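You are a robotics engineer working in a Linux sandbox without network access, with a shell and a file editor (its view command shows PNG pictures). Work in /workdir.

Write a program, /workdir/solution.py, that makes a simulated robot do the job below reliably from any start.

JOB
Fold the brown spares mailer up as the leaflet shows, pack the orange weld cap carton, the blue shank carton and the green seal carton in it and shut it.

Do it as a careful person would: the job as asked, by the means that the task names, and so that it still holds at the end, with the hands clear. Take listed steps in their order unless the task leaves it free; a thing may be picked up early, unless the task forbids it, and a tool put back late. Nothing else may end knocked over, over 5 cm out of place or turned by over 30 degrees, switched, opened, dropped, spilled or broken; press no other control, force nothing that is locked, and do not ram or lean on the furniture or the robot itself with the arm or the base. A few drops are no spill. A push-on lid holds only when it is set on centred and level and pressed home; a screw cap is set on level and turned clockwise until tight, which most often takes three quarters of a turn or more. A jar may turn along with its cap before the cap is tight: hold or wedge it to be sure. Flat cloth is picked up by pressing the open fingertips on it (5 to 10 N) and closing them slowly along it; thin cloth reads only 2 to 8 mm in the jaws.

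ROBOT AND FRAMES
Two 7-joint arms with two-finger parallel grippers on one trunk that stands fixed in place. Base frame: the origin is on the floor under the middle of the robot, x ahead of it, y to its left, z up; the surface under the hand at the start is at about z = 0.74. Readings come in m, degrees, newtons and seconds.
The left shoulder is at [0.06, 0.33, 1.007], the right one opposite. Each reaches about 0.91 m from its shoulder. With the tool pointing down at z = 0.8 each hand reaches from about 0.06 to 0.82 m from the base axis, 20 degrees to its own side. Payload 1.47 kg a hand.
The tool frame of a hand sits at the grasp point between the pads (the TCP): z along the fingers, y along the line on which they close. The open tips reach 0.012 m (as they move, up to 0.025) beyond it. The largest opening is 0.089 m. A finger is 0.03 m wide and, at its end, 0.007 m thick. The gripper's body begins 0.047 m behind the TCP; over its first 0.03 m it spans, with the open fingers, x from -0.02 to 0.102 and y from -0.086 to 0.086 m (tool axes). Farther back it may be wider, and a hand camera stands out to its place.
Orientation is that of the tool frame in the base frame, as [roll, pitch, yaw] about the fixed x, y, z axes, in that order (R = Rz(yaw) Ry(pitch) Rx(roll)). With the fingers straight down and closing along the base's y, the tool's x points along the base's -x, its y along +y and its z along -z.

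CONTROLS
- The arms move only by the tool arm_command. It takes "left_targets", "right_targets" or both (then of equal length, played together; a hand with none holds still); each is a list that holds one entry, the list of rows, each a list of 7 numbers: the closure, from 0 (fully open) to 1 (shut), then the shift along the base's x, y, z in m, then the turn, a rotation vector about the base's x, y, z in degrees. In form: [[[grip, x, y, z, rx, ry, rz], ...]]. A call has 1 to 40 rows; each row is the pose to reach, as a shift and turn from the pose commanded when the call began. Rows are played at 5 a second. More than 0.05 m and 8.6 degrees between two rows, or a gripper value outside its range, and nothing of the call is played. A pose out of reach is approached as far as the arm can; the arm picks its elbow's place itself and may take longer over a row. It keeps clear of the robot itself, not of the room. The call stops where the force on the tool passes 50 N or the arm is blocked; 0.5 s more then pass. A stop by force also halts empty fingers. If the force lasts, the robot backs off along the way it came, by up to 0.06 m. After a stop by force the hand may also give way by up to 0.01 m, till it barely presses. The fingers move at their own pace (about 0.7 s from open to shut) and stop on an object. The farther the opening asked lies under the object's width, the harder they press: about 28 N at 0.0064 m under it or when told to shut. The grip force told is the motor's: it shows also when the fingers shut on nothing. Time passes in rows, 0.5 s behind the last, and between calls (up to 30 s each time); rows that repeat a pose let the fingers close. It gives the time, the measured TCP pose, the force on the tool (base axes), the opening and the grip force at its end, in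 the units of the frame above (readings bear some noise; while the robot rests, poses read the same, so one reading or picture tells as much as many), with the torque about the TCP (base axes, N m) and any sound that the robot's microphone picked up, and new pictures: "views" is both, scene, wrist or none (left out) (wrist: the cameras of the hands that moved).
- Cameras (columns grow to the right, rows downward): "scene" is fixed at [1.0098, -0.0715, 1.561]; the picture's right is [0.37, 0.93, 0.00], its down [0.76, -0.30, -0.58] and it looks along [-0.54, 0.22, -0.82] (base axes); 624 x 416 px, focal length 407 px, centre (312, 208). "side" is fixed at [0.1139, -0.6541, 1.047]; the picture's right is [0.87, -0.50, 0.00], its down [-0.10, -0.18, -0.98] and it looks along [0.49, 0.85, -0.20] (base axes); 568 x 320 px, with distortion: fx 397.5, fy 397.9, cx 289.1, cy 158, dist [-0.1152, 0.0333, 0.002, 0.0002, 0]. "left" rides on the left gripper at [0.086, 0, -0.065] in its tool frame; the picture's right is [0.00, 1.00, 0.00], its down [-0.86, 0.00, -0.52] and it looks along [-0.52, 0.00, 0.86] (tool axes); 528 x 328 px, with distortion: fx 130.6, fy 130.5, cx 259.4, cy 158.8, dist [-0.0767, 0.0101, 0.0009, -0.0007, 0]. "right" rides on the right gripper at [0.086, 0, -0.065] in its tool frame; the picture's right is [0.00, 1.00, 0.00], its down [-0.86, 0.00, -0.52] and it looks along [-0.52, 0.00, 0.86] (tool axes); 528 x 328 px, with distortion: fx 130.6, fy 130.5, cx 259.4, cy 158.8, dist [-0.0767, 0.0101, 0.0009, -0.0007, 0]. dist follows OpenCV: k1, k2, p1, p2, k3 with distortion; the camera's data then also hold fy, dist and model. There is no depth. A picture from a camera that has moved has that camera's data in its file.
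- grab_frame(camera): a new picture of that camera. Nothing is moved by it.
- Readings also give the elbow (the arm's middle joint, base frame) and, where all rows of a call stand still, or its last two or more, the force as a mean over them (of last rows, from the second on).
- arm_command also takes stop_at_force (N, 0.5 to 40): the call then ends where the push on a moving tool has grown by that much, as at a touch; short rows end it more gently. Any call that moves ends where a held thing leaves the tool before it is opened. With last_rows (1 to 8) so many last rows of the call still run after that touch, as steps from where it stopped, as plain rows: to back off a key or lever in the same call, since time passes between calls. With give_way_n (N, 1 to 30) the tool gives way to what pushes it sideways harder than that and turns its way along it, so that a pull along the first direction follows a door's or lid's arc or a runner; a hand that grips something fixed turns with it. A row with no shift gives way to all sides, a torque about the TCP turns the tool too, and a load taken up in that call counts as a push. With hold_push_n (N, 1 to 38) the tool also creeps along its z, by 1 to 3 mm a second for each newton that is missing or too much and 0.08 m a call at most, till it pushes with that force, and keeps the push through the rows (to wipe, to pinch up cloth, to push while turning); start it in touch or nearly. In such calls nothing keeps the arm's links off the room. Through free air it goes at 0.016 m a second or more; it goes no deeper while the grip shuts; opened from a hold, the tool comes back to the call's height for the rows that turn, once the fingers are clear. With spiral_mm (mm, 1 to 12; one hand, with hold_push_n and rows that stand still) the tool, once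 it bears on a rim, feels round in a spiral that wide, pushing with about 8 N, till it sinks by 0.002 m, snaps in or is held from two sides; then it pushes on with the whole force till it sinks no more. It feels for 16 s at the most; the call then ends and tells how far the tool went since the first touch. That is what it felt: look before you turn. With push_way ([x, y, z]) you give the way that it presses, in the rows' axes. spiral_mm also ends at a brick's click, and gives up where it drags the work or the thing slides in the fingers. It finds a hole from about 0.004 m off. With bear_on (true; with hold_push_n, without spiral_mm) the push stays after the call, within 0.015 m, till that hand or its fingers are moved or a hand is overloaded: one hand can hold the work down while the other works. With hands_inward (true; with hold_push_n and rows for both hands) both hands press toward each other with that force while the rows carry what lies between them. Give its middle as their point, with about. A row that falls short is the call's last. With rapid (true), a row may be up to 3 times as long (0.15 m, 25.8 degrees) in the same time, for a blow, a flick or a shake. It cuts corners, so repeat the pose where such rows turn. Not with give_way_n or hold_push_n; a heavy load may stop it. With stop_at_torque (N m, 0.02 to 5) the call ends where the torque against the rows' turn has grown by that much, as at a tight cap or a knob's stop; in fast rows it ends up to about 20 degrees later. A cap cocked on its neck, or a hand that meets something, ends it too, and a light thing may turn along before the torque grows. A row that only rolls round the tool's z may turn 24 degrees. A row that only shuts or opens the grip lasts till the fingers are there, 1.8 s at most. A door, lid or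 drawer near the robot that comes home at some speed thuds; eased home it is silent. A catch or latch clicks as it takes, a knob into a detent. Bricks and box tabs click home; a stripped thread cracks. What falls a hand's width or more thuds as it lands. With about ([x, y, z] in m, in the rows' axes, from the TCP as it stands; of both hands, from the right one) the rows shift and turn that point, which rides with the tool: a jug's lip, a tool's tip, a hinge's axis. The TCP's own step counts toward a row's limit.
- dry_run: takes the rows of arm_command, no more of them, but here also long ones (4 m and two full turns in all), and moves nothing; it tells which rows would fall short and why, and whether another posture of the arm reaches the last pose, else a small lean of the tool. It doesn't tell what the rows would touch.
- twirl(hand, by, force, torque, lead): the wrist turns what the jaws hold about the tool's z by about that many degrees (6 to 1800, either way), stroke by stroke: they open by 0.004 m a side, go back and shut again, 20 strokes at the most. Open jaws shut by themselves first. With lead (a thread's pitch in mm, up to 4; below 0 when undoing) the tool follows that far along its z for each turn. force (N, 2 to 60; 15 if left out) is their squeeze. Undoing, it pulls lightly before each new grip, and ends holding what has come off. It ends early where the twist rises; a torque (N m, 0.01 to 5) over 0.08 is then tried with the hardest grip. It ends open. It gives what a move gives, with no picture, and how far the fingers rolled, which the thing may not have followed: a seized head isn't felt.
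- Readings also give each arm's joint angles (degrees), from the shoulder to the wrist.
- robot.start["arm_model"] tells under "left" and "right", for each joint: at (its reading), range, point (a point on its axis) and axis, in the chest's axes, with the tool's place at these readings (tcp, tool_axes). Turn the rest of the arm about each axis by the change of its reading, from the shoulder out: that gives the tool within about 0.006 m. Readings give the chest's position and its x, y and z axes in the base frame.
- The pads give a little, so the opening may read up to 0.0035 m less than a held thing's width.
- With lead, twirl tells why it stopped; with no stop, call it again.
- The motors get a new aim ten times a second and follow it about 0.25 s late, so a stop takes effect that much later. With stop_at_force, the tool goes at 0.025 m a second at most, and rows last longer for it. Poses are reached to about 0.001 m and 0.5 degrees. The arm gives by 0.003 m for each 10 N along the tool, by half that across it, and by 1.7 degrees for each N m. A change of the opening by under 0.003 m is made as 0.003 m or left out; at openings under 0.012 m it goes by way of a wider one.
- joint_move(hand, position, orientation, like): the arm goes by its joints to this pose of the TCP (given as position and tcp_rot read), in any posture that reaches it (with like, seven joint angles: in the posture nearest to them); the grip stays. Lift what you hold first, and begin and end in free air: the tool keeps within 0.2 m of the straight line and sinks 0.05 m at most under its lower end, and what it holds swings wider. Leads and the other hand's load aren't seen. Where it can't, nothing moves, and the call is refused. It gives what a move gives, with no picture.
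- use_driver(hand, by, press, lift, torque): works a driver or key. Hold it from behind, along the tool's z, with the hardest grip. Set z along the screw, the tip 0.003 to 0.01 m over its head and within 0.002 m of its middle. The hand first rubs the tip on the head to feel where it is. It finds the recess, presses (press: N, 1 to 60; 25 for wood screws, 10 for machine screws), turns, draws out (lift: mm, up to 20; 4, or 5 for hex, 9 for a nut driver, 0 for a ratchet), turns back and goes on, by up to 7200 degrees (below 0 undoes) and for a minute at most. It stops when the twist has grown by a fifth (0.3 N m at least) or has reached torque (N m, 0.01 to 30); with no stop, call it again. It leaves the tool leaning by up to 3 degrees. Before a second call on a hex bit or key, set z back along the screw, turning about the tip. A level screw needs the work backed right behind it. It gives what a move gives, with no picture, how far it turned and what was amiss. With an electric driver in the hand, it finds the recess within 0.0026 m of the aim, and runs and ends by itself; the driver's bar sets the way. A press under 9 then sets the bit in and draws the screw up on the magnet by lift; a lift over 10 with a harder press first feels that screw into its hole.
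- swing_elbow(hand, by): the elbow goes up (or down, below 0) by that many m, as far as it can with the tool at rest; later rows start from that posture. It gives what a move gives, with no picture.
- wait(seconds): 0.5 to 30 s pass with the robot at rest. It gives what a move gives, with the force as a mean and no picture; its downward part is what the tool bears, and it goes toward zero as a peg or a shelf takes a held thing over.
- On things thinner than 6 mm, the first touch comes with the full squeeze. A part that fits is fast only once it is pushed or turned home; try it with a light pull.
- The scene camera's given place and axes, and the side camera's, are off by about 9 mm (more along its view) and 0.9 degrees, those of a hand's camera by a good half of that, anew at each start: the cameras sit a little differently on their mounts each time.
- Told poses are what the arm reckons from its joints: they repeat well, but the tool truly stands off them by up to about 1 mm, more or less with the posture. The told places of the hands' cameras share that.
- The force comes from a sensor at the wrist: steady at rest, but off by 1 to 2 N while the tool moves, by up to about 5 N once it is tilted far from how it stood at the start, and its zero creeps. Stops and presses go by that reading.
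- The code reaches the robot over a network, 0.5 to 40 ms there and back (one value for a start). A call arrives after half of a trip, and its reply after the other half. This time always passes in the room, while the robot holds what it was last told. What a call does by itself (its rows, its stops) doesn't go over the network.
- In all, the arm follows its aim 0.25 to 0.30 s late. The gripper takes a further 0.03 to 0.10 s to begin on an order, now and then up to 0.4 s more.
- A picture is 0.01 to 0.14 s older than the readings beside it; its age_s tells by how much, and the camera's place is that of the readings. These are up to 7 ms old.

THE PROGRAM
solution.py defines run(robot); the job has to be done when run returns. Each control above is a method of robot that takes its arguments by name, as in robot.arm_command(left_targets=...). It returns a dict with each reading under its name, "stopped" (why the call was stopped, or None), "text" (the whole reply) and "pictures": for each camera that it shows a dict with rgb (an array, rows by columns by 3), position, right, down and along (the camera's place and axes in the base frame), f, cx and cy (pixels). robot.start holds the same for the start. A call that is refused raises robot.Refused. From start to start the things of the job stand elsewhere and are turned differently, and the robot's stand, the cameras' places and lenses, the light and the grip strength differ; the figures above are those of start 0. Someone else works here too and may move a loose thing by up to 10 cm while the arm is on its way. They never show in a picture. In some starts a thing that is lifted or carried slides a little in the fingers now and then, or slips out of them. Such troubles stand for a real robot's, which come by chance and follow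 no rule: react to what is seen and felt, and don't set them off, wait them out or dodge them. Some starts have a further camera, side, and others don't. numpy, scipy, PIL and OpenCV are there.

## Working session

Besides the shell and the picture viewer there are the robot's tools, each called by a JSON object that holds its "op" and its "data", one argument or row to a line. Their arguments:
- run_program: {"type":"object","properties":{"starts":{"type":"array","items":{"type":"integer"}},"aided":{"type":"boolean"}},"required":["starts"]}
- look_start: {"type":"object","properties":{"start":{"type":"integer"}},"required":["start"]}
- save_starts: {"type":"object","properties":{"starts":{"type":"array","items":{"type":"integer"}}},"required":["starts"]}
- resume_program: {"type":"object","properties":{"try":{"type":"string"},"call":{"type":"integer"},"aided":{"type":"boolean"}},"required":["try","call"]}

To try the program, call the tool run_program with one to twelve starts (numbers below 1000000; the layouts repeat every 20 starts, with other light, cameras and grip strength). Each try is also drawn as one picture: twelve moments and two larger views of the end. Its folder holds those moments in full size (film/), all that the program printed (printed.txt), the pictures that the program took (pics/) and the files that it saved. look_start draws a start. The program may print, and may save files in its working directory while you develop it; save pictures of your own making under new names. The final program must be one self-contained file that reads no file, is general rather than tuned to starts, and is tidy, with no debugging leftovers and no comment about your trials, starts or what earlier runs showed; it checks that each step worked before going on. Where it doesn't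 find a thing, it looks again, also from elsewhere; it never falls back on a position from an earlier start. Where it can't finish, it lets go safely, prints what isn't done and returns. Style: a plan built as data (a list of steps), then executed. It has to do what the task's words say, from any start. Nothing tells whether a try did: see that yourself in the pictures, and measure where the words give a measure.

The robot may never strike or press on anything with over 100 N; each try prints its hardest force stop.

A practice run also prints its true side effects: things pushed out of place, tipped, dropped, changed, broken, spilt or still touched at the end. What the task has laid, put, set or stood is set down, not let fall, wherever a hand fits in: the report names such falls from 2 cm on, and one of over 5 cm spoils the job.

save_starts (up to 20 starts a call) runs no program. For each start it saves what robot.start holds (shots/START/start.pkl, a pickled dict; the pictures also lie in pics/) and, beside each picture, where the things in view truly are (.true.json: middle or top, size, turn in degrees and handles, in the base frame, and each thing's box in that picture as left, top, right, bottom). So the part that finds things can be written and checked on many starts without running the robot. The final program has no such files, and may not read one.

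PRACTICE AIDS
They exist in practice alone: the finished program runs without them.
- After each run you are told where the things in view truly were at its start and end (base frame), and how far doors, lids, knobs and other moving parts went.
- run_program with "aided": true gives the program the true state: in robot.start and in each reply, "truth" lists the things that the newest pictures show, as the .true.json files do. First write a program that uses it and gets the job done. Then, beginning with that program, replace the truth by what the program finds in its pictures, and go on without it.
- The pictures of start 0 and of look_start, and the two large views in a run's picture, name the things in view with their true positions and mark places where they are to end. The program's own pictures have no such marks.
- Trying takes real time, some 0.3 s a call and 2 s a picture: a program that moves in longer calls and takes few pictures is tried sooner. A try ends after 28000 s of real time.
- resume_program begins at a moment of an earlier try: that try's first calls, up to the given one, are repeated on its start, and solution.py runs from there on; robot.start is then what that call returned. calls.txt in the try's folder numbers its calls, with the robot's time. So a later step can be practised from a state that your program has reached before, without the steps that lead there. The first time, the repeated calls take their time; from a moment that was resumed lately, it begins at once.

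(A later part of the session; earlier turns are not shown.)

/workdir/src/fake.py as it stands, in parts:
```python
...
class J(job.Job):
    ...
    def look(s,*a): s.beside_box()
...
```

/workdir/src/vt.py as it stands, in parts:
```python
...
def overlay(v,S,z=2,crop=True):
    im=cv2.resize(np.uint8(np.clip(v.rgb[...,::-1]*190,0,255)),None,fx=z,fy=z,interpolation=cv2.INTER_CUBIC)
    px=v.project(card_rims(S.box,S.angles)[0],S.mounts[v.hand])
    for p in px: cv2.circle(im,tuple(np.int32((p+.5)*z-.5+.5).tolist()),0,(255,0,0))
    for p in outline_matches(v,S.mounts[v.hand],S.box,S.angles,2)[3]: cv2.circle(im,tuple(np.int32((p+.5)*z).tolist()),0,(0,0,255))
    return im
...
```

```bash
cd /workdir; cat src/job.py
```

```text
from collections import namedtuple

from fold import *

OVERHANG = 20.
WORK_X = -20.
MIDDLE = np.array([0, 44])
SLOTS = {'blue': (0, -15), 'green': (35, 25), 'orange': (-33, 25)}
LOOSE = ['front', 'back', 'lid', 'tuck'] + [(name, side) for name in ('wing', 'front ear', 'back ear') for side in (1, -1)]


def middle(frame):
    """The point about which the flat blank turns in the least room."""
    return frame[:2] + turned(MIDDLE, frame[2])


def footprint(frame, size):
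    return turned(rim(CORNERS[[0, 2, 6, 4], :2] * size[:2], 12), frame[2]) + frame[:2]


def gap(points, others):
    return np.linalg.norm(points[:, None] - others, axis=2).min(initial=1000)


class Job(Folder):
    """Finds the things, brings the blank to the table's edge and carries the cartons."""

    def __init__(self, robot):
        super().__init__(robot)
        self.cartons = {}
        self.edge = self.right_end = None

    def views(self, hands=HANDS):
        return [View(h, self.robot.grab_frame(camera=h)['pictures'][h], self.arms.top) for h in hands]

    def either_side(self, x, y, z, out, cam=0, lean=0):
        """Brings the open hands to either side of a point and takes their pictures."""
        paths = {}
        for hand, side in zip(HANDS, (-1, 1)):
            p, q = self.arms.aim[hand], shifted(mirrored(pose(out, y, z, cam, (lean, 0), OPEN), side), x=x)
            high = max(p[2], z)
            paths[hand] = [shifted(p, z=high - p[2]), shifted(q, z=high - z), q]
        self.arms.move(paths)
        self.arms.take_stock()
        return self.views()

    def overview(self):
        return self.either_side(0, 480, 260, 270, 90) + self.either_side(0, 400, 260, 270)

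    def over_blank(self, cam=0):
        x, y = middle(self.sight.box)
        return self.either_side(x, np.clip(y, 330, self.edge + 250), 120, 160, cam, 10 * (cam == 0))

    def survey(self):
        """Finds the blank from high up, and the height of the table by touch."""
        for hand, side in sorted(zip(HANDS, (-1, 1)), key=lambda pair: -pair[1] * self.arms.aim[pair[0]][0]):
            self.arms.swing(hand, mirrored(pose(270, 400, 260, 0), side))
        views = self.overview()
        self.sight.search(views, 300, 180)
        if self.sight.fit(views, calibrate=True) < .6:
            raise Trouble('the blank is not to be seen')
        self.find_table(views)
        touch = pose(*self.sight.box[:2], 0, 0)
        self.arms.move({'right': [shifted(touch, z=200), shifted(touch, z=45)]})
        view, = self.views(['right'])
        on_card = self.sight.on_table(view, view.brown, np.array([[touch[:2]]])).item() > .5
        if not self.arms.move({'right': [shifted(touch, z=-30)]}, speed=15, feel=4):
            raise Trouble('the table is not to be felt')
        self.arms.top += self.arms.aim['right'][2] - CARD * on_card
        self.arms.aim = {h: self.arms.measured(h) for h in HANDS}
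        return abs(self.arms.top - 740) < 15

    def find_table(self, views):
        front = self.sight.table_edge(views, (0, -1), np.arange(-480., -150), np.arange(-400., 300, 5))
        if front is None:
            raise Trouble("the table's edge is not to be seen")
        self.edge = -front
        self.right_end = self.sight.table_edge(views, (1, 0), np.arange(250., 700), self.edge + np.arange(10., 350, 5)) or 500

    def calibrate(self):
        """Finds how the cameras sit on the hands from views of the blank, and then the table's edge and the cartons."""
        high = self.overview()
        self.sight.search(high, 120, 36)
        low = self.over_blank(90) + self.over_blank()
        if self.sight.fit(high + low, calibrate=True, reaches=(8, 8, 5, 3, 2, 2)) < .8:
            return False
        self.find_table(high + low)
        return all(self.spot(high + low, name) for name in CARTONS)

    def spot(self, views, name, near=None):
        """Looks for a carton in these views, on the whole table or near a point."""
        bounds = ([-620, self.edge - 10], [self.right_end + 10, self.edge + 480]) if near is None else (near - 125, near + 125)
        found = self.sight.find_carton(views, name, bounds)
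        if found is None or found[0] > 9:
            return False
        frame, size = found[1:]
        before = self.cartons.get(name, [frame])[0][2]
        self.cartons[name] = np.array([*frame[:2], before + wrap(frame[2] - before, 180)]), size
        return True

    def look(self, creases=()):
        """Finds the mailer again from close by and measures its creases, these over their whole range."""
        flat = not self.sight.angles
        for attempt in range(4):
            box, angles = self.sight.box, dict(self.sight.angles)
            if attempt == 2:
                self.sight.search(self.overview(), 200, 180 if flat else 45)
            views = self.over_blank() if flat else self.beside_box()
            for reach, turn in ((0, 0), (120, 36)):
                self.sight.angles = dict(angles)
                self.sight.search(views, reach, turn)
                for crease in creases:
                    self.sight.scan(views, crease)
                share = self.sight.fit(views, () if flat else LOOSE)
                if share > .7:
                    break
            self.looked(views, share)
            if share > .7 and np.hypot(*(self.sight.box - box)[:2]) < 30:
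                return views
        raise Trouble('the mailer is not to be seen')

    def beside_box(self):
        if max(abs(self.aim(h)[0]) < 150 or abs(self.aim(h)[3] - cam) > 40 for h, cam in zip(HANDS, (180, 0))):
            self.stand_by(180, 0)
        x, y, _ = self.sight.box
        return self.either_side(x, max(y - 45, 300), 110, 165, 0, 10)

    def in_the_way(self, points):
        """Whether one of these points lies where the blank will pass or the hands will work."""
        way = np.linspace(middle(self.sight.box), self.turning_point(), 12)
        return gap(points, way) < 245 or np.abs(points[:, 0] - WORK_X).min() < 270

    def turning_point(self):
        return np.array([WORK_X, max(self.edge + 150, 360)])

    def others(self, name):
        return np.vstack([footprint(*carton) for other, carton in self.cartons.items() if other != name])

    def misplaced(self, name):
        """Whether a carton is in the way, or is not easy to take where it lies."""
        frame, size = self.cartons[name]
        points = footprint(frame, size)
        return (self.in_the_way(points) or gap(points, self.others(name)) < 35 or frame[1] > self.edge + 300
                or np.hypot(abs(frame[0]) - SHOULDER[0], frame[1] - SHOULDER[1]) > 570)

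    def hand_for(self, name):
        return HANDS[int(self.cartons[name][0][0] > self.sight.box[0])]

    def grip(self, name, turn, lean=0):
        """The pose that holds a carton, with the camera turned so far from its long side."""
        frame, size = self.cartons[name]
        span = size[0] if turn % 180 else size[1]
        return placed(pose(0, 0, max(size[2] - 13, 10), turn, lean * cos_sin(turn), span), frame)

    def take(self, name, hand, turn, lean=0):
        """Looks at a carton from just above, grips it lightly and lifts it. Returns the pose that held it."""
        for _ in range(4):
            grip, now = self.grip(name, turn, lean), self.arms.aim[hand]
            self.arms.move({hand: [shifted(now, z=max(0, 110 - now[2])), np.r_[grip[:2], 120, now[3:6], OPEN],
                                   shifted(grip, z=65, width=OPEN)]})
            if not self.spot(self.views([hand]), name, grip[:2]):
                self.spot(self.overview(), name)
                raise Trouble(f'the {name} carton is not where it was')
            self.spotted(name)
            if np.abs(self.grip(name, turn, lean) - grip).max() < 7:
                break
        grip = self.grip(name, turn, lean)
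        wide, tight = grip[6] + 16, grip[6] - 2
        self.arms.move({hand: [shifted(grip, z=24, width=wide)]}, speed=80)
        if self.arms.move({hand: [shifted(grip, width=wide)]}, feel=5):
            raise Trouble(f'a finger met something at the {name} carton')
        self.arms.move({hand: [shifted(grip, width=tight)]}, hold=3)
        self.note('gripped', (hand,))
        self.carry(name, hand, [shifted(grip, z=36, width=tight)])
        return shifted(grip, width=tight)

    def carry(self, name, hand, path):
        self.arms.move({hand: path}, speed=120)
        if self.arms.reply[hand + '_grip_force'] < 4:
            raise Trouble(f'the {name} carton is not in the hand')

    def put(self, name, hand, place):
        """Lowers the carton till it touches, lets go, and looks at it."""
        self.carry(name, hand, [shifted(place, z=14)])
        self.arms.move({hand: [shifted(place, z=-1.5)]}, speed=15, feel=3)
        self.note('put', (hand,))
        free = shifted(self.arms.aim[hand], z=1.5, width=place[6] + 11)
        self.arms.move({hand: [shifted(free, width=place[6]), free]}, hold=2)
        self.arms.move({hand: [shifted(free, z=70)]}, speed=80)
        self.arms.take_stock()
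        self.spot(self.views([hand]), name, place[:2])
        self.spotted(name)

    def park(self, name):
        """Sets a carton down on the nearest free spot at the side of the table."""
        def awkward(turn):
            grip = self.grip(name, turn)
            fingers = grip[:2] + turned([(x, y * (grip[6] / 2 + 14)) for x in (-15, 15) for y in (-1, 1)], grip[3])
            return (abs(bearing_and_roll(hand, grip)[1]) + 500 * (gap(fingers, self.others(name)) < 14)
                    + 3 * max(0, grip[1] + 112 * cos_sin(grip[3])[1] - self.edge - 390))

        hand = self.hand_for(name)
        frame, size = self.cartons[name]
        spots = [np.array([x, self.edge + y, 90]) for y in range(80, 290, 25)
                 for x in (range(-440, -300, 20) if hand == 'left' else range(260, int(self.right_end) - 35, 10))]
        spots = [s for s in spots if not self.in_the_way(footprint(s, size + 30)) and s[1] < 560
                 and gap(footprint(s, size), self.others(name)) > 55]
        if not spots:
            raise Trouble(f'there is no room for the {name} carton')
        spot = min(spots, key=lambda s: np.hypot(*(s - frame)[:2]))
        self.either_side(0, 400, 130, 300)
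        turn = min(range(-360, 450, 180 if size[0] > 70 else 90), key=awkward)
        grip = self.take(name, hand, turn)
        place = np.r_[spot[:2], grip[2], 90 + wrap(turn, 180), grip[4:]]
        self.carry(name, hand, [shifted(place, z=36)])
        self.put(name, hand, place)

    def clear_way(self):
        """Moves the cartons that are in the way aside."""
        for _ in range(5):
            names = [name for name in CARTONS if self.misplaced(name)]
            if not names:
                return True
            self.park(names[0])
        return False

    def slide(self, corner, frames):
        """Cages the flat blank between a finger in one of its corners and one in the opposite, and slides it."""
        def fingers(frame, play, z):
            c, s = np.abs(cos_sin(frame[2]))
            spot = turned(corner * np.array([140.5 + play + 15 * c + 7 * s, 52 + play + 15 * s + 7 * c]), frame[2])
            return pose(*(frame[:2] - spot), z, 180), pose(*(frame[:2] + spot), z, 0)

        def play(stations, speed, feel=None):
            return self.arms.move(dict(zip(HANDS, map(list, zip(*stations)))), speed, feel=feel)

        play([fingers(frames[0], 12, 100), fingers(frames[0], 12, 32)], 200)
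        if play([fingers(frames[0], 12, 5)], 25, feel=5):
            raise Trouble('a finger met something beside the blank')
        play([fingers(frames[0], 12, .3), fingers(frames[0], .7, .3)], 40)
        play([fingers(f, .7, .3) for f in frames], 80)
        play([fingers(frames[-1], 6, .3), fingers(frames[-1], 8, 70)], 150)
        self.sight.box = frames[-1]

    def place_blank(self):
        """Turns and slides the blank till its front wall overhangs the table's edge."""
        def stroke(diagonal):
            line = wrap(yaw + 21 * diagonal, 180)
            end = np.clip(0, yaw - line - 75, yaw - line + 75)
            return abs(line) > 80, abs(end), abs(line), end, diagonal

        goal = np.array([WORK_X, self.edge + BASE_Y + WALL - OVERHANG, 0])
        for _ in range(6):
            views = self.look()
            yaw = self.sight.box[2]
            if np.all(np.abs(self.sight.box - goal) < [15, 2.5, 1.5]):
                return True
            for name in CARTONS:
                self.spot(views, name, self.cartons[name][0][:2]) if self.in_the_way(self.cartons[name][0][None, :2]) else None
            if any(map(self.misplaced, CARTONS)):
                self.clear_way()
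                continue
            end, diagonal = min(map(stroke, (1, -1)))[3:]
            corner = np.array([1, diagonal]) * np.sign(cos_sin(yaw + 21 * diagonal)[0])
            centre = self.turning_point() if abs(yaw) > 15 else middle(goal)
            turning = [np.array([*(centre - turned(MIDDLE, a)), a]) for a in np.linspace(yaw, end, int(abs(yaw - end) / 5) + 2)]
            self.slide(corner, [self.sight.box] + turning + [goal] * int(end == 0))
        return False

    def pack(self, name):
        """Lays a carton in its place in the box, with the hand leaning away from the lid."""
        hand = self.hand_for(name)
        side = 1 if hand == 'right' else -1
        frame, size = self.cartons[name]
        across = size[0] > 70
        turn = wrap(frame[2] - 90 * across, 180) + 90 - frame[2]
        self.stand_by(180, 0)
        grip = self.take(name, hand, round(turn), 0 if across else 20)
        cam, lean = (0, (0, -9)) if across else (270, (0, -20))
        slot = pose(side * SLOTS[name][0], SLOTS[name][1], CARD + grip[2] + 2 * across, cam, lean, grip[6])
        outside = pose(200, -25, grip[2] + 40, cam * 2 / 3, (-20 * (not across), 0), grip[6])
        over = [shifted(outside, x=-30, z=26), np.r_[slot[0], -15, slot[2] + 62, slot[3:]], shifted(slot, z=62)]
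        outside, slot, *over = [placed(mirrored(p, side), self.sight.box) for p in (outside, slot, *over)]
        self.carry(name, hand, [np.r_[grip[:2], outside[2:]], outside] + over)
        self.put(name, hand, slot)
        self.go(**{hand: [shifted(self.aim(hand), y=-30, z=20), shifted(self.aim(hand), x=side * 150, y=-40, z=20)]})
        return self.packed(name)

    def packed(self, name):
        frame, size = self.cartons[name]
        points = turned(footprint(frame, size) - self.sight.box[:2], -self.sight.box[2])
        return size[2] < 45 and np.all(np.abs(points - [0, 4]) < [76, 45])

    def let_go(self):
        """Opens the fingers a little and draws the hands back along their length."""
        self.arms.aim = {h: self.arms.measured(h) for h in HANDS}
        loose = {h: shifted(p, width=min(OPEN, p[6] + 12)) for h, p in self.arms.aim.items()}
        self.arms.move({h: [p] for h, p in loose.items()}, hold=2)
        self.arms.move({h: [shifted(p, *attitude(p[3], p[4:6])[:, 2] * -70 * (p[2] < 200))] for h, p in loose.items()}, speed=60)

    def carry_out(self, step):
        """Does a step and checks it, again if need be. Tells whether it worked."""
        for _ in range(3):
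            try:
                worked = step.action(self, *step.args) is not False
                if step.creases is not None:
                    self.sight.angles.update({crease: aim for crease, (aim, _, _) in step.creases.items()})
                    self.look(step.creases)
                    worked &= all(low <= self.sight.angles[c] <= high for c, (_, low, high) in step.creases.items())
                if worked:
                    return True
            except (Trouble, self.robot.Refused) as trouble:
                print(f'{step.what}: {trouble}')
                self.let_go()
        return False


Step = namedtuple('Step', 'what action args creases', defaults=((), None))
SIDES = {'right': 1, 'left': -1}

PLAN = [
    Step('find the blank and the table', Job.survey),
    Step('calibrate the cameras and find the cartons', Job.calibrate),
    Step("bring the blank to the table's edge", Job.place_blank),
    Step('crease the back wall', Job.crease_back, (), {'back': (48, 25, 110)}),
    Step('stand the front wall up', Job.stand_front, (), {'front': (85, 70, 105)}),
    Step('stand the back wall up', Job.stand_back, (), {'back': (85, 70, 105)}),
    Step('push the box away from the edge', Job.square_up, (), {}),
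    *[Step(f'fold the {word} ears in', Job.fold_ears, (side,),
           {('front ear', side): (85, 60, 130), ('back ear', side): (85, 60, 130)}) for word, side in SIDES.items()],
    *[Step(f'roll the {word} side wall over its ears', Job.roll_side, (side,),
           {('outer', side): (90, 80, 100), ('top', side): (92, 0, 180), ('inner', side): (87, 0, 180)}) for word, side in reversed(SIDES.items())],
    *[Step(f'pack the {name} carton', Job.pack, (name,), {}) for name in CARTONS],
    Step('fold the tuck flap', Job.fold_tuck, (), {'tuck': (80, 70, 100)}),
    *[Step(f'fold the {word} wing', Job.fold_wing, (side,), {('wing', side): (90, 84, 104)}) for word, side in SIDES.items()],
    Step('shut the lid', Job.shut, (), {'lid': (90, 85, 100)}),
]
```

```bash
cd /workdir; cat src/sight.py
```

```text
from blank import *

from scipy.optimize import least_squares

MOUNT_SPREAD = np.array([4, 4, 6, .5, .5, .5])
CARTONS = {'blue': (105, 28, 26), 'green': (48, 38, 20), 'orange': (56, 38, 26)}
CORNERS = np.array([(x, y, z) for x in (-.5, .5) for y in (-.5, .5) for z in (0, 1)])
AROUND = cos_sin(np.arange(0, 360, 10))


class View:
    """A hand camera's picture, white-balanced on the table, with the camera's place in the table's frame."""

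    def __init__(self, hand, picture, top):
        self.hand = hand
        self.place = TO_BASE.T @ picture['position'] * 1000 - [0, 0, top]
        self.axes = TO_BASE.T @ np.array([picture[k] for k in ('right', 'down', 'along')]).T
        self.focal = np.array([picture['f'], picture.get('fy', picture['f'])])
        self.centre = np.array([picture['cx'], picture['cy']])
        self.distortion = np.array(picture.get('dist', np.zeros(5)), float)
        rgb = picture['rgb'].astype(np.float32) + 3
        upper = rgb[:len(rgb) * 2 // 3].reshape(-1, 3)
        pale = upper[(upper.min(1) > .72 * upper.max(1)) & (upper.max(1) > 90)]
        self.rgb = rgb / (np.median(pale, 0) if len(pale) else np.float32(180))
        red, green, blue = cv2.split(cv2.GaussianBlur(self.rgb, (3, 3), .6))
        level = (red + green + blue) / 3 + .15
        rosy, sunny = (red - green) / level, (green - blue) / level
        self.dark = self.rgb.max(2) < .3
        self.brown = (rosy + sunny > .17) & (sunny > .7 * rosy) & (sunny < 2.2 * rosy)
        self.colours = {'orange': (rosy > .07) & (rosy - 1.2 * sunny > .055) & (sunny > -.02),
                        'green': (rosy < -.07) & (sunny > -.02), 'blue': (sunny < -.17) & (rosy < 0)}
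        self.evidence = np.where(self.dark, 0, np.where(self.brown, 1, -1)).astype(np.float32)
        self.card = self.rgb[..., 0] - self.rgb[..., 2]

    def patches(self, colour):
        """The pixels of each patch of this colour."""
        mask = cv2.filter2D(np.uint8(self.colours[colour]), -1, np.ones((3, 3))) * self.colours[colour] > 2
        count, labels, stats, _ = cv2.connectedComponentsWithStats(cv2.dilate(np.uint8(mask), np.ones((5, 5))))
        return [np.argwhere((labels == i) & mask)[:, ::-1] for i in range(1, count) if 90 < stats[i, 4] < 20000]

    def ground(self, pixel, mount, z):
        """Where a pixel's ray meets the height z, and the size of a pixel there."""
        place, axes = self.frame(mount)
        flat = cv2.undistortPoints(np.array([[(pixel - self.centre) / self.focal]]), np.eye(3), self.distortion)
        ray = axes @ [*flat[0, 0], 1]
        depth = (z - place[2]) / min(ray[2], -.01)
        return (place + depth * ray)[:2], depth / self.focal[0]

    def frame(self, mount):
        return self.place + self.axes @ mount[:3], self.axes @ cv2.Rodrigues(np.radians(mount[3:]))[0]

    def project(self, points, mount):
        place, axes = self.frame(mount)
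        local = (points - place) @ axes
        x, y = np.moveaxis(np.clip(local[..., :2] / np.maximum(local[..., 2:], 1), -4, 4), -1, 0)
        k1, k2, p1, p2, k3 = self.distortion
        r = x * x + y * y
        radial = 1 + r * (k1 + r * (k2 + r * k3))
        return np.stack([x * radial + 2 * p1 * x * y + p2 * (r + 2 * x * x),
                         y * radial + 2 * p2 * x * y + p1 * (r + 2 * y * y)], -1) * self.focal + self.centre


def sample(image, pixels):
    """The image at a grid of pixel places; 0 outside it."""
    return cv2.remap(image.astype(np.float32), pixels.astype(np.float32), None, cv2.INTER_LINEAR)


def rim(outline, step):
    corners = np.array(outline, float)
    return np.vstack([np.linspace(a, b, int(np.ceil(np.hypot(*b - a) / step)), endpoint=False)
                      for a, b in zip(corners, np.roll(corners, -1, 0))])


RIMS = {name: rim(panel[3], 5) for name, panel in PANELS.items()}
RIM_ENDS = np.cumsum([len(r) for r in RIMS.values()])


def card_rims(box, angles):
    """The rims of all panels in the table's frame, and the panels' normals there."""
    places = panel_places(angles)
    yaw = cv2.Rodrigues(np.radians([0., 0., box[2]]))[0]
    points = [np.c_[r, np.full(len(r), HINGE_Z)] @ places[n][0].T + places[n][1] for n, r in RIMS.items()]
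    normals = [np.tile(places[n][0][:, 2], (len(r), 1)) for n, r in RIMS.items()]
    return np.vstack(points) @ yaw.T + [box[0], box[1], 0], np.vstack(normals) @ yaw.T


def silhouette(view, faces, zoom):
    mask = np.zeros(np.multiply(view.dark.shape, zoom), np.uint8)
    for pixels in faces:
        for outline in np.split(np.int32(((pixels + .5) * zoom - .5) * 16), RIM_ENDS[:-1]):
            cv2.fillPoly(mask, [outline], 1, shift=4)
    return mask


def outline_matches(view, mount, box, angles, reach):
    """For rim points on the card's silhouette: their index, face, outward normal and the edge seen near them."""
    points, normals = card_rims(box, angles)
    faces = [view.project(points + face * CARD / 2 * normals, mount) for face in (-1, 1)]
    mask = silhouette(view, faces, 4)
    along = np.vstack([np.roll(p, -1, 0) - np.roll(p, 1, 0) for p in np.split(faces[0], RIM_ENDS[:-1])])
    out = along[:, ::-1] * [1, -1] / (np.hypot(*along.T)[:, None] + 1e-9)
    index, out = np.tile(np.arange(len(points)), 2), np.vstack([out, -out])
    face = np.where(np.sum((faces[1] - faces[0])[index] * out, 1) > 0, 1, -1)
    pixels = np.where(face[:, None] > 0, faces[1][index], faces[0][index])
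    beyond = pixels[:, None] + out[:, None] * np.array([.6, 2, 4])[:, None]
    keep = (sample(mask, (beyond + .5) * 4 - .5).max(1) < .5) & (np.abs(pixels / view.dark.shape[::-1] - .5).max(1) < .48)
    if not keep.any():
        return index[keep], face[keep], out[keep], pixels[keep], 0
    index, face, out, pixels = index[keep], face[keep], out[keep], pixels[keep]
    offsets = np.arange(-reach - 2, reach + 2.1, .5)
    lines = pixels[:, None] + out[:, None] * offsets[:, None]
    card, evidence = sample(view.card, lines), sample(view.evidence, lines)
    drop = (card[:, :-8] - card[:, 8:]) * (evidence[:, :-8] > .5) * (evidence[:, 8:] < -.5)
    best = np.argmax(drop * (1 - .3 * np.abs(offsets[4:-4]) / reach), 1)
    step = np.take_along_axis(card, best[:, None] + np.arange(9), 1)
    share = (step - step[:, -1:]) / np.maximum(step[:, :1] - step[:, -1:], 1e-3)
    seen = pixels + out * (offsets[best] + (np.clip(share, 0, 1).sum(1) - .5) / 2)[:, None]
    good = drop[np.arange(len(best)), best] > .08
    return index[good], face[good], out[good], seen[good], int(np.sum(evidence[:, len(offsets) // 2] != 0))


class Sight:
    """What is known of the mailer (its frame and its creases' angles) and of the cameras' mounts."""

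    def __init__(self):
        self.mounts = {hand: np.zeros(6) for hand in HANDS}
        self.box = np.array([0., 500, 0])
        self.angles = {}

    def overlap(self, views, box, angles):
        """How much more brown than other colours the card would cover in this state."""
        points = card_rims(box, angles)[0]
        return sum(np.sum(v.evidence * silhouette(v, [v.project(points, self.mounts[v.hand])], 1)) for v in views)

    def search(self, views, reach, turn):
        """Tries frames round the last known one and keeps that in which the card covers the most brown."""
        points = card_rims(np.zeros(3), self.angles)[0]
        points = np.vstack([(.85 * p + .15 * p.mean(0))[::7] for p in np.split(points, RIM_ENDS[:-1])])
        for step, yaw_step in ((20, 9), (5, 3)):
            shifts = np.arange(-reach, reach + 1, step)
            spots = np.stack(np.meshgrid(shifts, shifts, 0), -1).reshape(-1, 1, 3) + [*self.box[:2], 0]
            frames = []
            for yaw in self.box[2] + np.arange(-turn, turn + 1, yaw_step):
                places = spots + np.c_[turned(points[:, :2], yaw), points[:, 2]]
                score = sum(sample(v.evidence, v.project(places, self.mounts[v.hand])).sum(1) for v in views)
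                frames.append(np.array([*spots[np.argmax(score), 0, :2], wrap(yaw)]))
            self.box = max(frames, key=lambda frame: self.overlap(views, frame, self.angles))
            reach, turn = step, yaw_step

    def scan(self, views, crease):
        """Tries all angles of a crease; of those that look alike, keeps the nearest to the expected one."""
        angles = np.arange(0., 131, 5)
        scores = np.array([self.overlap(views, self.box, {**self.angles, crease: a}) for a in angles])
        self.angles[crease] = angles[np.argmax(scores - np.abs(angles - self.angles.get(crease, 0)))]

    def on_table(self, view, image, spots):
        return sample(image, view.project(np.dstack([spots, np.zeros(spots.shape[:2])]), self.mounts[view.hand]))

    def table_edge(self, views, outward, depths, across):
        """How far in the direction outward the pale table top ends."""
        spots = depths[:, None, None] * np.array(outward) + across[:, None] * np.abs(outward[::-1])
        drop = np.zeros(len(depths))
        for view in views:
            pale = self.on_table(view, np.where(view.brown, np.nan, view.rgb.min(2)), spots)
            step = pale[:-8] - pale[8:]
            drop[4:-4] += np.nansum(np.clip(step, 0, .6) * (pale[8:] > 0) * (pale[8:] < .5), 1)
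        peak = np.clip(drop - .6 * drop.max(), 0, None) * (np.abs(depths - depths[np.argmax(drop)]) < 8)
        return float(peak @ depths / peak.sum()) if drop.max() > 5 else None

    def find_carton(self, views, name, bounds):
        """The carton of this colour whose outline fits best: its frame, and its length, width and height as it lies."""
        def misses(x, size, view, reaches):
            corners = np.c_[turned(CORNERS[:, :2] * size[:2], x[2]) + x[:2], CORNERS[:, 2] * size[2] + 1]
            return (view.project(corners, self.mounts[view.hand]) @ AROUND).max(0) - reaches

        length, width, height = CARTONS[name]
        found = []
        for view in views:
            for pixels in view.patches(name):
                middle, scale = view.ground(pixels.mean(0), self.mounts[view.hand], height / 2)
                if not (np.all(middle > bounds[0]) and np.all(middle < bounds[1])
                        and .5 * width < np.ptp(pixels, axis=0).max() * scale < 2 * length):
                    continue
                reaches = (pixels @ AROUND).max(0) + .3
                for doubt, size in ((0, (length, width, height)), (.5, (length, height, width)), (.5, (width, height, length))):
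                    for yaw in (0, 60, 120):
                        fit = least_squares(misses, [*middle, yaw], args=(np.array(size), view, reaches), max_nfev=20)
                        found.append((np.sqrt(np.mean(fit.fun ** 2) + .3) * scale + doubt, fit.x, np.array(size)))
        return min(found, key=lambda f: f[0]) if found else None

    def fit(self, views, creases=(), calibrate=False, reaches=(8, 5, 3, 2, 2)):
        """Fits the frame, these creases and, if asked, the mounts to the card's edges. Returns the share that fits."""
        def unpack(x):
            mounts = dict(zip(HANDS, x[-12:].reshape(2, 6))) if calibrate else self.mounts
            return x[:3], {**self.angles, **dict(zip(creases, x[3:]))}, mounts

        def misses(x):
            box, angles, mounts = unpack(x)
            points, normals = card_rims(box, angles)
            return np.concatenate([
                np.sum(out * (v.project(points[i] + face[:, None] * CARD / 2 * normals[i], mounts[v.hand]) - seen), 1)
                for v, (i, face, out, seen, _) in zip(views, matches)])

        x = np.array([*self.box, *[self.angles.get(c, 0.) for c in creases]], float)
        prior, spread = x.copy(), np.array([100, 100, 30, *[3] * len(creases)], float)
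        if calibrate:
            x = np.r_[x, self.mounts['left'], self.mounts['right']]
            prior, spread = np.r_[prior, np.zeros(12)], np.r_[spread, MOUNT_SPREAD, MOUNT_SPREAD]
        for reach in reaches:
            box, angles, mounts = unpack(x)
            matches = [outline_matches(v, mounts[v.hand], box, angles, reach) for v in views]
            miss = misses(x)
            slopes = np.array([(misses(x + step) - miss) / .1 for step in np.eye(len(x)) * .1]).T
            change = np.zeros(len(x))
            for _ in range(6):
                weighted = slopes.T / (1 + ((miss + slopes @ change) / (reach / 4)) ** 2)
                change = -np.linalg.solve(weighted @ slopes + np.diag(spread ** -2), weighted @ miss + (x - prior) / spread ** 2)
            x = x + change
        self.box, self.angles, self.mounts = unpack(x)
        self.miss, self.matches = misses(x), matches
        return np.sum(np.abs(misses(x)) < 1) / max(60, sum(m[-1] for m in matches))
```

```bash
cd /workdir; cat src/fake.py; ./D "stop=3,keep=True"
```

```text
"""offline reach check: python3 fake.py"""
import sys,pickle,numpy as np
from scipy.spatial.transform import Rotation as Ro
from lab import Arm,T
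from motion import *
import job
st=pickle.load(open('/workdir/shots/11/start.pkl','rb'))
class Fake:
    class Refused(Exception): pass
    def __init__(s):
        s.A={h:Arm(st['arm_model'][h],np.array([0,0,1.007])) for h in HANDS}
        s.q={h:np.array(st[h+'_joint angles']) for h in HANDS}
        s.M={h:T(np.array(st[h+'_position'])*1000,Ro.from_euler('xyz',st[h+'_tcp_rot'],degrees=True).as_matrix()) for h in HANDS}
        s.w={h:88.8 for h in HANDS}; s.start=s.rep(); s.n=0; s.reset()
    def reset(s): s.stat={h:[] for h in HANDS}; s.bad=[]
    def rep(s):
        r={'stopped':None,'text':''}
        for h in HANDS:
            r[h+'_position']=s.M[h][:3,3]/1000; r[h+'_tcp_rot']=Ro.from_matrix(s.M[h][:3,:3]).as_euler('xyz',degrees=True); r[h+'_grip_width']=s.w[h]/1000; r[h+'_ft_force']=np.zeros(3); r[h+'_joint angles']=s.q[h]
        return r
    def joint_move(s,hand,position,orientation,like):
        s.M[hand]=T(np.array(position)*1000,Ro.from_euler('xyz',orientation,degrees=True).as_matrix())
        s.q[hand],ok=s.A[hand].ik(s.M[hand],like)
        if not ok: s.bad.append((hand,'jm'))
        return s.rep()
    def arm_command(s,**k):
        s.n+=1
        for h in HANDS:
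            if h+'_targets' not in k: continue
            C=s.M[h]; rows=k[h+'_targets'][0]; prev=C
            for i,r in enumerate(rows):
                M=T(C[:3,3]+np.array(r[1:4])*1000,Ro.from_rotvec(r[4:],degrees=True).as_matrix()@C[:3,:3])
                if np.linalg.norm(M[:3,3]-prev[:3,3])>50 or np.degrees(Ro.from_matrix(M[:3,:3]@prev[:3,:3].T).magnitude())>8.6: s.bad.append((h,'long row',s.n))
                prev=M; s.M[h]=M; s.w[h]=(1-r[0])*88.8
                if i%2 and i<len(rows)-1: continue
                q0=s.q[h]; q,ok=s.A[h].ik(M,q0)
                if not ok or np.abs(q-q0).max()>100: s.bad.append((h,s.n,i,np.round(q).astype(int).tolist(),np.round(M[:3,3]).tolist()))
                s.q[h]=q; s.stat[h].append(q)
        return s.rep()
class J(job.Job):
    def note(s,*a,**k): pass
    def spotted(s,*a): pass
    def views(s,hands=HANDS): return []
    def spot(s,*a): return True
    def carry(s,name,hand,path): s.arms.move({hand:path})
    def look(s,*a): s.beside_box()
if __name__=='__main__':
    want=sys.argv[1:]
    for edge in (187,387):
        f=Fake(); j=J(f); j.edge=edge; j.sight.box=np.array([-20,edge+84.6,0])
        for h,sd in zip(HANDS,(-1,1)): j.arms.swing(h,mirrored(pose(270,400,260,0),sd))
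        j.cartons={'blue':(np.array([320,edge+100.,90]),np.array((105,28,26))),'green':(np.array([-340,edge+80.,5]),np.array((48,38,20))),'orange':(np.array([-420,edge+180.,80]),np.array((56,38,26)))}
        for st in job.PLAN[3:]:
            name=st.action.__name__
            for h in HANDS: f.q[h]=f.A[h].posture(f.M[h]) if f.A[h].posture(f.M[h]) is not None else f.q[h]
            f.reset(); st.action(j,*st.args); j.look()
            o=' '.join(f"{h[0]}: q4 {Q[:,3].min():.0f}..{Q[:,3].max():.0f} q5 {Q[:,4].min():.0f}..{Q[:,4].max():.0f} q6 {Q[:,5].min():.0f}..{Q[:,5].max():.0f} q7 {Q[:,6].min():.0f}..{Q[:,6].max():.0f}" for h in HANDS for Q in [np.array(f.stat[h])] if len(Q))
            if not want or name in want or f.bad: print(edge,name,*st.args,o,'BAD %d'%len(f.bad) if f.bad else '',f.bad[:1] or '')
```

{"op": "run_program", "data": {
  "starts": [11],
  "aided": true
}}

```text
start 11: the program ran to its end; ended at 86 s after 52 calls; force stops 0; side effects: none; picture: runs/050_start11/film.png
truly, at the start (base frame, m): brown spares mailer middle [0.445, 0.05, 0.741], turned -99.0 degrees; orange weld cap carton middle [0.409, 0.374, 0.753], turned 71.0 degrees; brown spares mailer inside top [0.449, 0.05, 0.743], turned -99.0 degrees; blue shank carton middle [0.387, -0.355, 0.753], turned 2.0 degrees; green seal carton middle [0.615, 0.353, 0.75], turned -17.0 degrees; brown spares mailer right wall top middle [0.422, -0.096, 0.741], turned to 0.0 degrees (shut 90.0, open 0.0); brown spares mailer right inner wall middle [0.418, -0.124, 0.741], turned to 0.0 degrees (shut 90.0, open 0.0); brown spares mailer right outer wall middle [0.427, -0.067, 0.741], turned to -0.0 degrees (shut 90.0, open 0.0); brown spares mailer right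 back ear middle [0.505, -0.074, 0.741], turned to 0.0 degrees (shut 90.0, open 0.0); brown spares mailer right front ear middle [0.35, -0.049, 0.741], turned to -0.0 degrees (shut 90.0, open 0.0); brown spares mailer left inner wall middle [0.473, 0.224, 0.741], turned to 0.0 degrees (shut 90.0, open 0.0); brown spares mailer right lid wing middle [0.586, -0.074, 0.741], turned to 0.0 degrees (shut 90.0, open 0.0); brown spares mailer left wall top middle [0.468, 0.196, 0.741], turned to 0.0 degrees (shut 90.0, open 0.0); brown spares mailer back wall middle [0.524, 0.038, 0.741], turned to -0.0 degrees (shut 90.0, open 0.0); brown spares mailer left back ear middle [0.54, 0.15, 0.741], turned to 0.0 degrees (shut 90.0, open 0.0); brown spares mailer left outer wall middle [0.464, 0.168, 0.741], turned to -0.0 degrees (shut 90.0, open 0.0)
truly, at the end (base frame, m): brown spares mailer middle [0.371, 0.02, 0.741], turned -89.0 degrees; orange weld cap carton middle [0.409, 0.374, 0.753], turned 71.0 degrees; brown spares mailer inside top [0.375, 0.02, 0.743], turned -89.0 degrees; blue shank carton middle [0.387, -0.355, 0.753], turned 2.0 degrees; green seal carton middle [0.542, 0.362, 0.75], turned 180.0 degrees; brown spares mailer right inner wall middle [0.373, -0.156, 0.742], turned to 0.0 degrees (shut 90.0, open 0.0); brown spares mailer right wall top middle [0.373, -0.128, 0.742], turned to 0.0 degrees (shut 90.0, open 0.0); brown spares mailer left wall top middle [0.369, 0.168, 0.742], turned to 0.1 degrees (shut 90.0, open 0.0); brown spares mailer left inner wall middle [0.369, 0.196, 0.742], turned to 0.0 degrees (shut 90.0, open 0.0); brown spares mailer left back ear middle [0.448, 0.135, 0.742], turned to 0.1 degrees (shut 90.0, open 0.0); brown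 spares mailer right outer wall middle [0.372, -0.099, 0.742], turned to 0.4 degrees (shut 90.0, open 0.0); brown spares mailer right back ear middle [0.451, -0.092, 0.742], turned to 0.1 degrees (shut 90.0, open 0.0); brown spares mailer left outer wall middle [0.369, 0.139, 0.742], turned to 0.1 degrees (shut 90.0, open 0.0); brown spares mailer left lid wing middle [0.528, 0.123, 0.742], turned to 0.0 degrees (shut 90.0, open 0.0); brown spares mailer right front ear middle [0.294, -0.094, 0.742], turned to 0.0 degrees (shut 90.0, open 0.0); brown spares mailer right lid wing middle [0.531, -0.078, 0.742], turned to 0.1 degrees (shut 90.0, open 0.0)
truly, parts that move: brown spares mailer right wall top turns from 90 (shut) to 0 (open) degrees: 0 at the start, 0 to 0 on the way, 0 at the end; brown spares mailer right inner wall turns from 90 (shut) to 0 (open) degrees: 0 at the start, 0 to 0 on the way, 0 at the end; brown spares mailer right outer wall turns from 90 (shut) to 0 (open) degrees: -0 at the start, -0 to 0.4 on the way, 0.4 at the end; brown spares mailer right back ear turns from 90 (shut) to 0 (open) degrees: 0 at the start, 0 to 0.1 on the way, 0.1 at the end; brown spares mailer right front ear turns from 90 (shut) to 0 (open) degrees: -0 at the start, -0 to -0 on the way, 0 at the end; brown spares mailer left inner wall turns from 90 (shut) to 0 (open) degrees: 0 at the start, 0 to 0 on the way, 0 at the end; brown spares mailer right lid wing turns from 90 (shut) to 0 (open) degrees: 0 at the start, 0 to 0.1 on the way, 0.1 at the end; brown spares mailer left wall top turns from 90 (shut) to 0 (open) degrees: 0 at the start, 0 to 0.1 on the way, 0.1 at the end
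```

```bash
cd /workdir; ./L 1
```

```text
#### 050_start11
== 0 survey @0
 top 740.2
== 1 calibrate @11
 edge 287.1 479 [2.2 -3.6 -0.2 -0.4 0.1 -0.3] [-0.7 5.2 -1.3 -0.4 0. -0.6]
[23] look q=0.00 [-50.3 445.1 -8.9] err[0.7 0.1 0.1] 
[23] spot blue [353.8 388.5 92.8] err[-1.2 1.5 0.8]
[23] spot green [-354.1 614.1 72.2] err[-1.1 -0.9 -0.8]
[23] spot orange [-371.9 408.9 -16.9] err[2.1 -0.1 2.1]
== 2 place_blank @23
[26] look q=0.96 [-50.6 445.4 -8.9] err[0.4 0.4 0.1] 
[31] spot green [-354.9 614.6 73.6] err[-1.9 -0.4 0.6]
[41] spot green [-361.6 540.6 90.] err[0.4 -1.4 0.]
[44] look q=0.96 [-50.3 445.5 -8.9] err[0.7 0.5 0.1] 
[52] look q=0.93 [-20.6 370.5 0.8] err[-0.6 -0.5 -0.2] 
== stop 3 @52
```

```bash
cd /workdir; ./D "keep=True"
```

```text
(no output)
```

{"op": "run_program", "data": {
  "starts": [11],
  "aided": true
}}

```text
start 11: the program ran to its end; ended at 325 s after 176 calls; force stops 0; side effects: none; picture: runs/051_start11/film.png
truly, at the start (base frame, m): brown spares mailer middle [0.445, 0.05, 0.741], turned -99.0 degrees; orange weld cap carton middle [0.409, 0.374, 0.753], turned 71.0 degrees; brown spares mailer inside top [0.449, 0.05, 0.743], turned -99.0 degrees; blue shank carton middle [0.387, -0.355, 0.753], turned 2.0 degrees; green seal carton middle [0.615, 0.353, 0.75], turned -17.0 degrees; brown spares mailer right wall top middle [0.422, -0.096, 0.741], turned to 0.0 degrees (shut 90.0, open 0.0); brown spares mailer right inner wall middle [0.418, -0.124, 0.741], turned to 0.0 degrees (shut 90.0, open 0.0); brown spares mailer right outer wall middle [0.427, -0.067, 0.741], turned to -0.0 degrees (shut 90.0, open 0.0); brown spares mailer right back ear middle [0.505, -0.074, 0.741], turned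 to 0.0 degrees (shut 90.0, open 0.0); brown spares mailer right front ear middle [0.35, -0.049, 0.741], turned to -0.0 degrees (shut 90.0, open 0.0); brown spares mailer left inner wall middle [0.473, 0.224, 0.741], turned to 0.0 degrees (shut 90.0, open 0.0); brown spares mailer right lid wing middle [0.586, -0.074, 0.741], turned to 0.0 degrees (shut 90.0, open 0.0); brown spares mailer left wall top middle [0.468, 0.196, 0.741], turned to 0.0 degrees (shut 90.0, open 0.0); brown spares mailer back wall middle [0.524, 0.038, 0.741], turned to -0.0 degrees (shut 90.0, open 0.0); brown spares mailer left back ear middle [0.54, 0.15, 0.741], turned to 0.0 degrees (shut 90.0, open 0.0); brown spares mailer left outer wall middle [0.464, 0.168, 0.741], turned to -0.0 degrees (shut 90.0, open 0.0)
truly, at the end (base frame, m): brown spares mailer middle [0.368, 0.024, 0.741], turned -90.0 degrees; orange weld cap carton middle [0.409, 0.374, 0.753], turned 71.0 degrees; brown spares mailer inside top [0.372, 0.024, 0.743], turned -90.0 degrees; blue shank carton middle [0.387, -0.355, 0.753], turned 2.0 degrees; green seal carton middle [0.542, 0.362, 0.75], turned 180.0 degrees; brown spares mailer left lid wing middle [0.422, 0.125, 0.846], turned to 0.2 degrees (shut 90.0, open 0.0); brown spares mailer right lid wing middle [0.424, -0.076, 0.846], turned to 0.0 degrees (shut 90.0, open 0.0); brown spares mailer right front ear middle [0.304, -0.088, 0.765], turned to -24.2 degrees (shut 90.0, open 0.0); brown spares mailer left front ear middle [0.303, 0.135, 0.765], turned to -24.2 degrees (shut 90.0, open 0.0); brown spares mailer left inner wall middle [0.366, 0.2, 0.742], turned to 0.1 degrees (shut 90.0, open 0.0); brown spares mailer right inner wall middle [0.369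, -0.152, 0.742], turned to 0.0 degrees (shut 90.0, open 0.0); brown spares mailer left wall top middle [0.367, 0.172, 0.742], turned to -0.1 degrees (shut 90.0, open 0.0); brown spares mailer right wall top middle [0.369, -0.124, 0.742], turned to 0.0 degrees (shut 90.0, open 0.0); brown spares mailer left outer wall middle [0.367, 0.143, 0.742], turned to 0.0 degrees (shut 90.0, open 0.0); brown spares mailer right outer wall middle [0.368, -0.095, 0.742], turned to 0.0 degrees (shut 90.0, open 0.0); brown spares mailer tuck flap middle [0.423, 0.024, 0.919], turned to 1.1 degrees (shut 90.0, open 0.0)
truly, parts that move: brown spares mailer right wall top turns from 90 (shut) to 0 (open) degrees: 0 at the start, 0 to 0 on the way, 0 at the end; brown spares mailer right inner wall turns from 90 (shut) to 0 (open) degrees: 0 at the start, 0 to 0 on the way, 0 at the end; brown spares mailer right outer wall turns from 90 (shut) to 0 (open) degrees: -0 at the start, -0 to 0.5 on the way, 0 at the end; brown spares mailer right back ear turns from 90 (shut) to 0 (open) degrees: 0 at the start, -30.6 to 0 on the way, -13.6 at the end; brown spares mailer right front ear turns from 90 (shut) to 0 (open) degrees: -0 at the start, -50.6 to -0 on the way, -24.2 at the end; brown spares mailer left inner wall turns from 90 (shut) to 0 (open) degrees: 0 at the start, 0 to 0.2 on the way, 0.1 at the end; brown spares mailer right lid wing turns from 90 (shut) to 0 (open) degrees: 0 at the start, 0 to 0 on the way, 0 at the end; brown spares mailer left wall top turns from 90 (shut) to 0 (open) degrees: 0 at the start, -0.2 to 0.1 on the way, -0.1 at the end
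```

```bash
cd /workdir; ./L 1
```

```text
#### 051_start11
== 0 survey @0
 top 740.3
== 1 calibrate @11
 edge 287.2 478 [2.3 -2.9 -0.3 -0.3 0.1 -0.3] [-0.2 5.1 -0.7 -0.5 0. -0.5]
[23] look q=0.00 [-50.3 445. -8.9] err[-0.3 -0. 0.1] 
[23] spot blue [354.8 386.9 91.8] err[-0.2 -0.1 -0.2]
[23] spot green [-352. 612. 70.3] err[1. -3. -2.7]
[23] spot orange [-373. 409. -16.3] err[1. 0. 2.7]
== 2 place_blank @23
[26] look q=0.96 [-50.4 445.2 -9.] err[-0.4 0.2 0.] 
[31] spot green [-355. 615.4 73.3] err[-2. 0.4 0.3]
[41] spot green [-361.5 540.5 90.2] err[0.5 -1.5 0.2]
[44] look q=0.97 [-50.3 445.1 -9.] err[-0.3 0.1 0.] 
[52] look q=0.94 [-28.7 378.6 -7.5] err[0.3 -0.4 0.5] 
[60] look q=0.96 [-21.7 372.5 -0.1] err[0.3 -0.5 -0.1] 
== 3 crease_back @60
[73] look q=0.94 [-22.9 371.1 0.1] err[0.1 0.1 0.1] front=2 back=35
== 4 stand_front @73
[89] look q=0.79 [-22.4 371.4 0.8] err[-0.4 -0.6 -0.2] front=88/89 back=35 lid=2 rfe=0/-24 lfe=1/-24
== 5 stand_back @89
[101] look q=0.39 [-23.1 369.8 0.6] err[-0.1 -1.2 -0.4] front=88 back=133 lid=6 rfe=1/-24 lfe=2/-24 lbe=0/-10
[104] look q=0.32 [-23.2 370. 0.6] err[-0.2 -1. -0.4] front=88 back=125 lid=6 rfe=1/-24 lfe=1/-24 lbe=1/-10
[113] look q=0.32 [-22.7 370.4 0.6] err[0.3 -0.6 -0.4] front=88 back=122 lid=6 rfe=1/-24 lfe=2/-24 lbe=1/-10
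[116] look q=0.32 [-22.9 369.9 0.6] err[0.1 -1.1 -0.4] front=88 back=123 lid=6 rfe=1/-24 lfe=2/-24 lbe=0/-10
stand the back wall up: the mailer is not to be seen
[130] look q=0.34 [-23.4 368.2 0.6] err[0.6 -0.8 -0.4] front=88 back=124 lid=6 rfe=1/-24 lfe=1/-24 lbe=0/-12
[133] look q=0.34 [-23.5 368.3 0.5] err[0.5 -0.7 -0.5] front=88 back=124 lid=6 rfe=1/-24 lfe=1/-24 lbe=-0/-12
[142] look q=0.32 [-22.1 368. 0.3] err[1.9 -1. -0.7] front=89 back=123 lid=7 rfe=1/-24 lfe=2/-24 lbe=2/-12
[145] look q=0.34 [-23.7 368.4 0.6] err[0.3 -0.6 -0.4] front=88 back=124 lid=7 rfe=1/-24 lfe=1/-24 lbe=0/-12
stand the back wall up: the mailer is not to be seen
[159] look q=0.35 [-24.1 367.3 0.5] err[-0.1 -0.7 0.5] front=88 back=121 lid=7 rfe=1/-24 lfe=1/-24 lbe=-0/-14
[162] look q=0.63 [-24.2 367.2 0.4] err[-0.2 -0.8 0.4] front=88 back=88 rfe=0/-24 rbe=-12 lfe=1/-24 lbe=-12/-14
[171] look q=0.29 [-24. 367.5 0.5] err[-0. -0.5 0.5] front=88 back=115 rfe=1/-24 rbe=-13 lfe=1/-24 lbe=-13/-14
[174] look q=0.66 [-24.2 367.5 0.4] err[-0.2 -0.5 0.4] front=88 back=91 rfe=0/-24 rbe=-15 lfe=1/-24 lbe=-15/-14 lw=-2/0
stand the back wall up: the mailer is not to be seen
FAILED stand the back wall up
```

```bash
cd /workdir; cat src/vt.py; cat mont.py; ls runs/051_start11 | head -40
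```

```text
"""offline vision helpers"""
import pickle,json,glob,time
from sight import *
np.set_printoptions(precision=1,suppress=True,linewidth=200)
def truth(n):
    T={}
    for f in glob.glob(f'/workdir/shots/{n}/pics/*.true.json'):
        for x in json.load(open(f))['things']: T[x['name'].replace('brown spares mailer ','')]=x
    return T
def tbox(m): return np.array([-m['centre'][1]*1000,m['centre'][0]*1000,wrap(m['yaw']+90)])
def overlay(v,S,z=2,crop=True):
    im=cv2.resize(np.uint8(np.clip(v.rgb[...,::-1]*190,0,255)),None,fx=z,fy=z,interpolation=cv2.INTER_CUBIC)
    px=v.project(card_rims(S.box,S.angles)[0],S.mounts[v.hand])
    for p in px: cv2.circle(im,tuple(np.int32((p+.5)*z-.5+.5).tolist()),0,(255,0,0))
    for p in outline_matches(v,S.mounts[v.hand],S.box,S.angles,2)[3]: cv2.circle(im,tuple(np.int32((p+.5)*z).tolist()),0,(0,0,255))
    return im
if __name__=='__main__':
    ims=[]
    for n in range(20):
        st=pickle.load(open(f'/workdir/shots/{n}/start.pkl','rb')); T=truth(n)
        V=[View(h,st['pictures'][h],740) for h in HANDS]; S=Sight(); t=time.time()
        S.search(V,312,180); b=S.box-tbox(T['brown spares mailer']); t1=time.time()-t
        q=S.fit(V,calibrate=True,reaches=(8,8,5,3,2,2))
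        print(n,b,S.box-tbox(T['brown spares mailer']),f'q={q:.2f} n={len(S.miss)} mean={S.miss.mean():.2f} sd={S.miss.std():.2f}',S.mounts['left'],S.mounts['right'],f'{t1:.1f} {time.time()-t:.1f}s',T['brown spares mailer']['size'])
        if n in (3,18): ims+= [np.hstack([overlay(v,S) for v in V])]
    cv2.imwrite('/workdir/v/m.png',np.vstack(ims))
import sys,cv2,numpy as np
# mont.py out cols scale crop(x0,y0,x1,y1 or -) files...
out,cols,sc,crop=sys.argv[1],int(sys.argv[2]),float(sys.argv[3]),sys.argv[4]
ims=[]
for f in sys.argv[5:]:
    im=cv2.imread(f)
    if crop!='-':
        x0,y0,x1,y1=map(int,crop.split(',')); im=im[y0:y1,x0:x1]
    im=cv2.resize(im,None,fx=sc,fy=sc,interpolation=cv2.INTER_CUBIC if sc>1 else cv2.INTER_AREA)
    cv2.putText(im,f.split('/')[-1][:-4],(3,14),0,0.5,(0,255,255),1)
    ims.append(im)
H=max(i.shape[0] for i in ims);W=max(i.shape[1] for i in ims)
ims=[cv2.copyMakeBorder(i,0,H-i.shape[0],0,W-i.shape[1],0) for i in ims]
while len(ims)%cols: ims.append(np.zeros_like(ims[0]))
cv2.imwrite(out,np.vstack([np.hstack(ims[i:i+cols]) for i in range(0,len(ims),cols)]))
calls.txt
film
film.png
hist.pkl
log.txt
look101.pkl
look104.pkl
look113.pkl
look116.pkl
look130.pkl
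look133.pkl
look142.pkl
look145.pkl
look159.pkl
look162.pkl
look171.pkl
look174.pkl
look23.pkl
look26.pkl
look44.pkl
look52.pkl
look60.pkl
look73.pkl
look89.pkl
pics
printed.txt
solution.py
```

```bash
cd /workdir/src; cat > ov.py <<'E'
"""ov.py run look... : overlay"""
import sys
from vt import *
ims=[]
for n in sys.argv[2:]:
    V,S,T=pickle.load(open(glob.glob(f'/workdir/runs/{int(sys.argv[1]):03d}_*/look{n}.pkl')[0],'rb'))
    ims.append(np.hstack([overlay(v,S,2)[:,150:-150] for v in V]))
cv2.imwrite('/workdir/v/m.png',np.vstack(ims))
E
python3 ov.py 51 101 162
```

```text
(no output)
```

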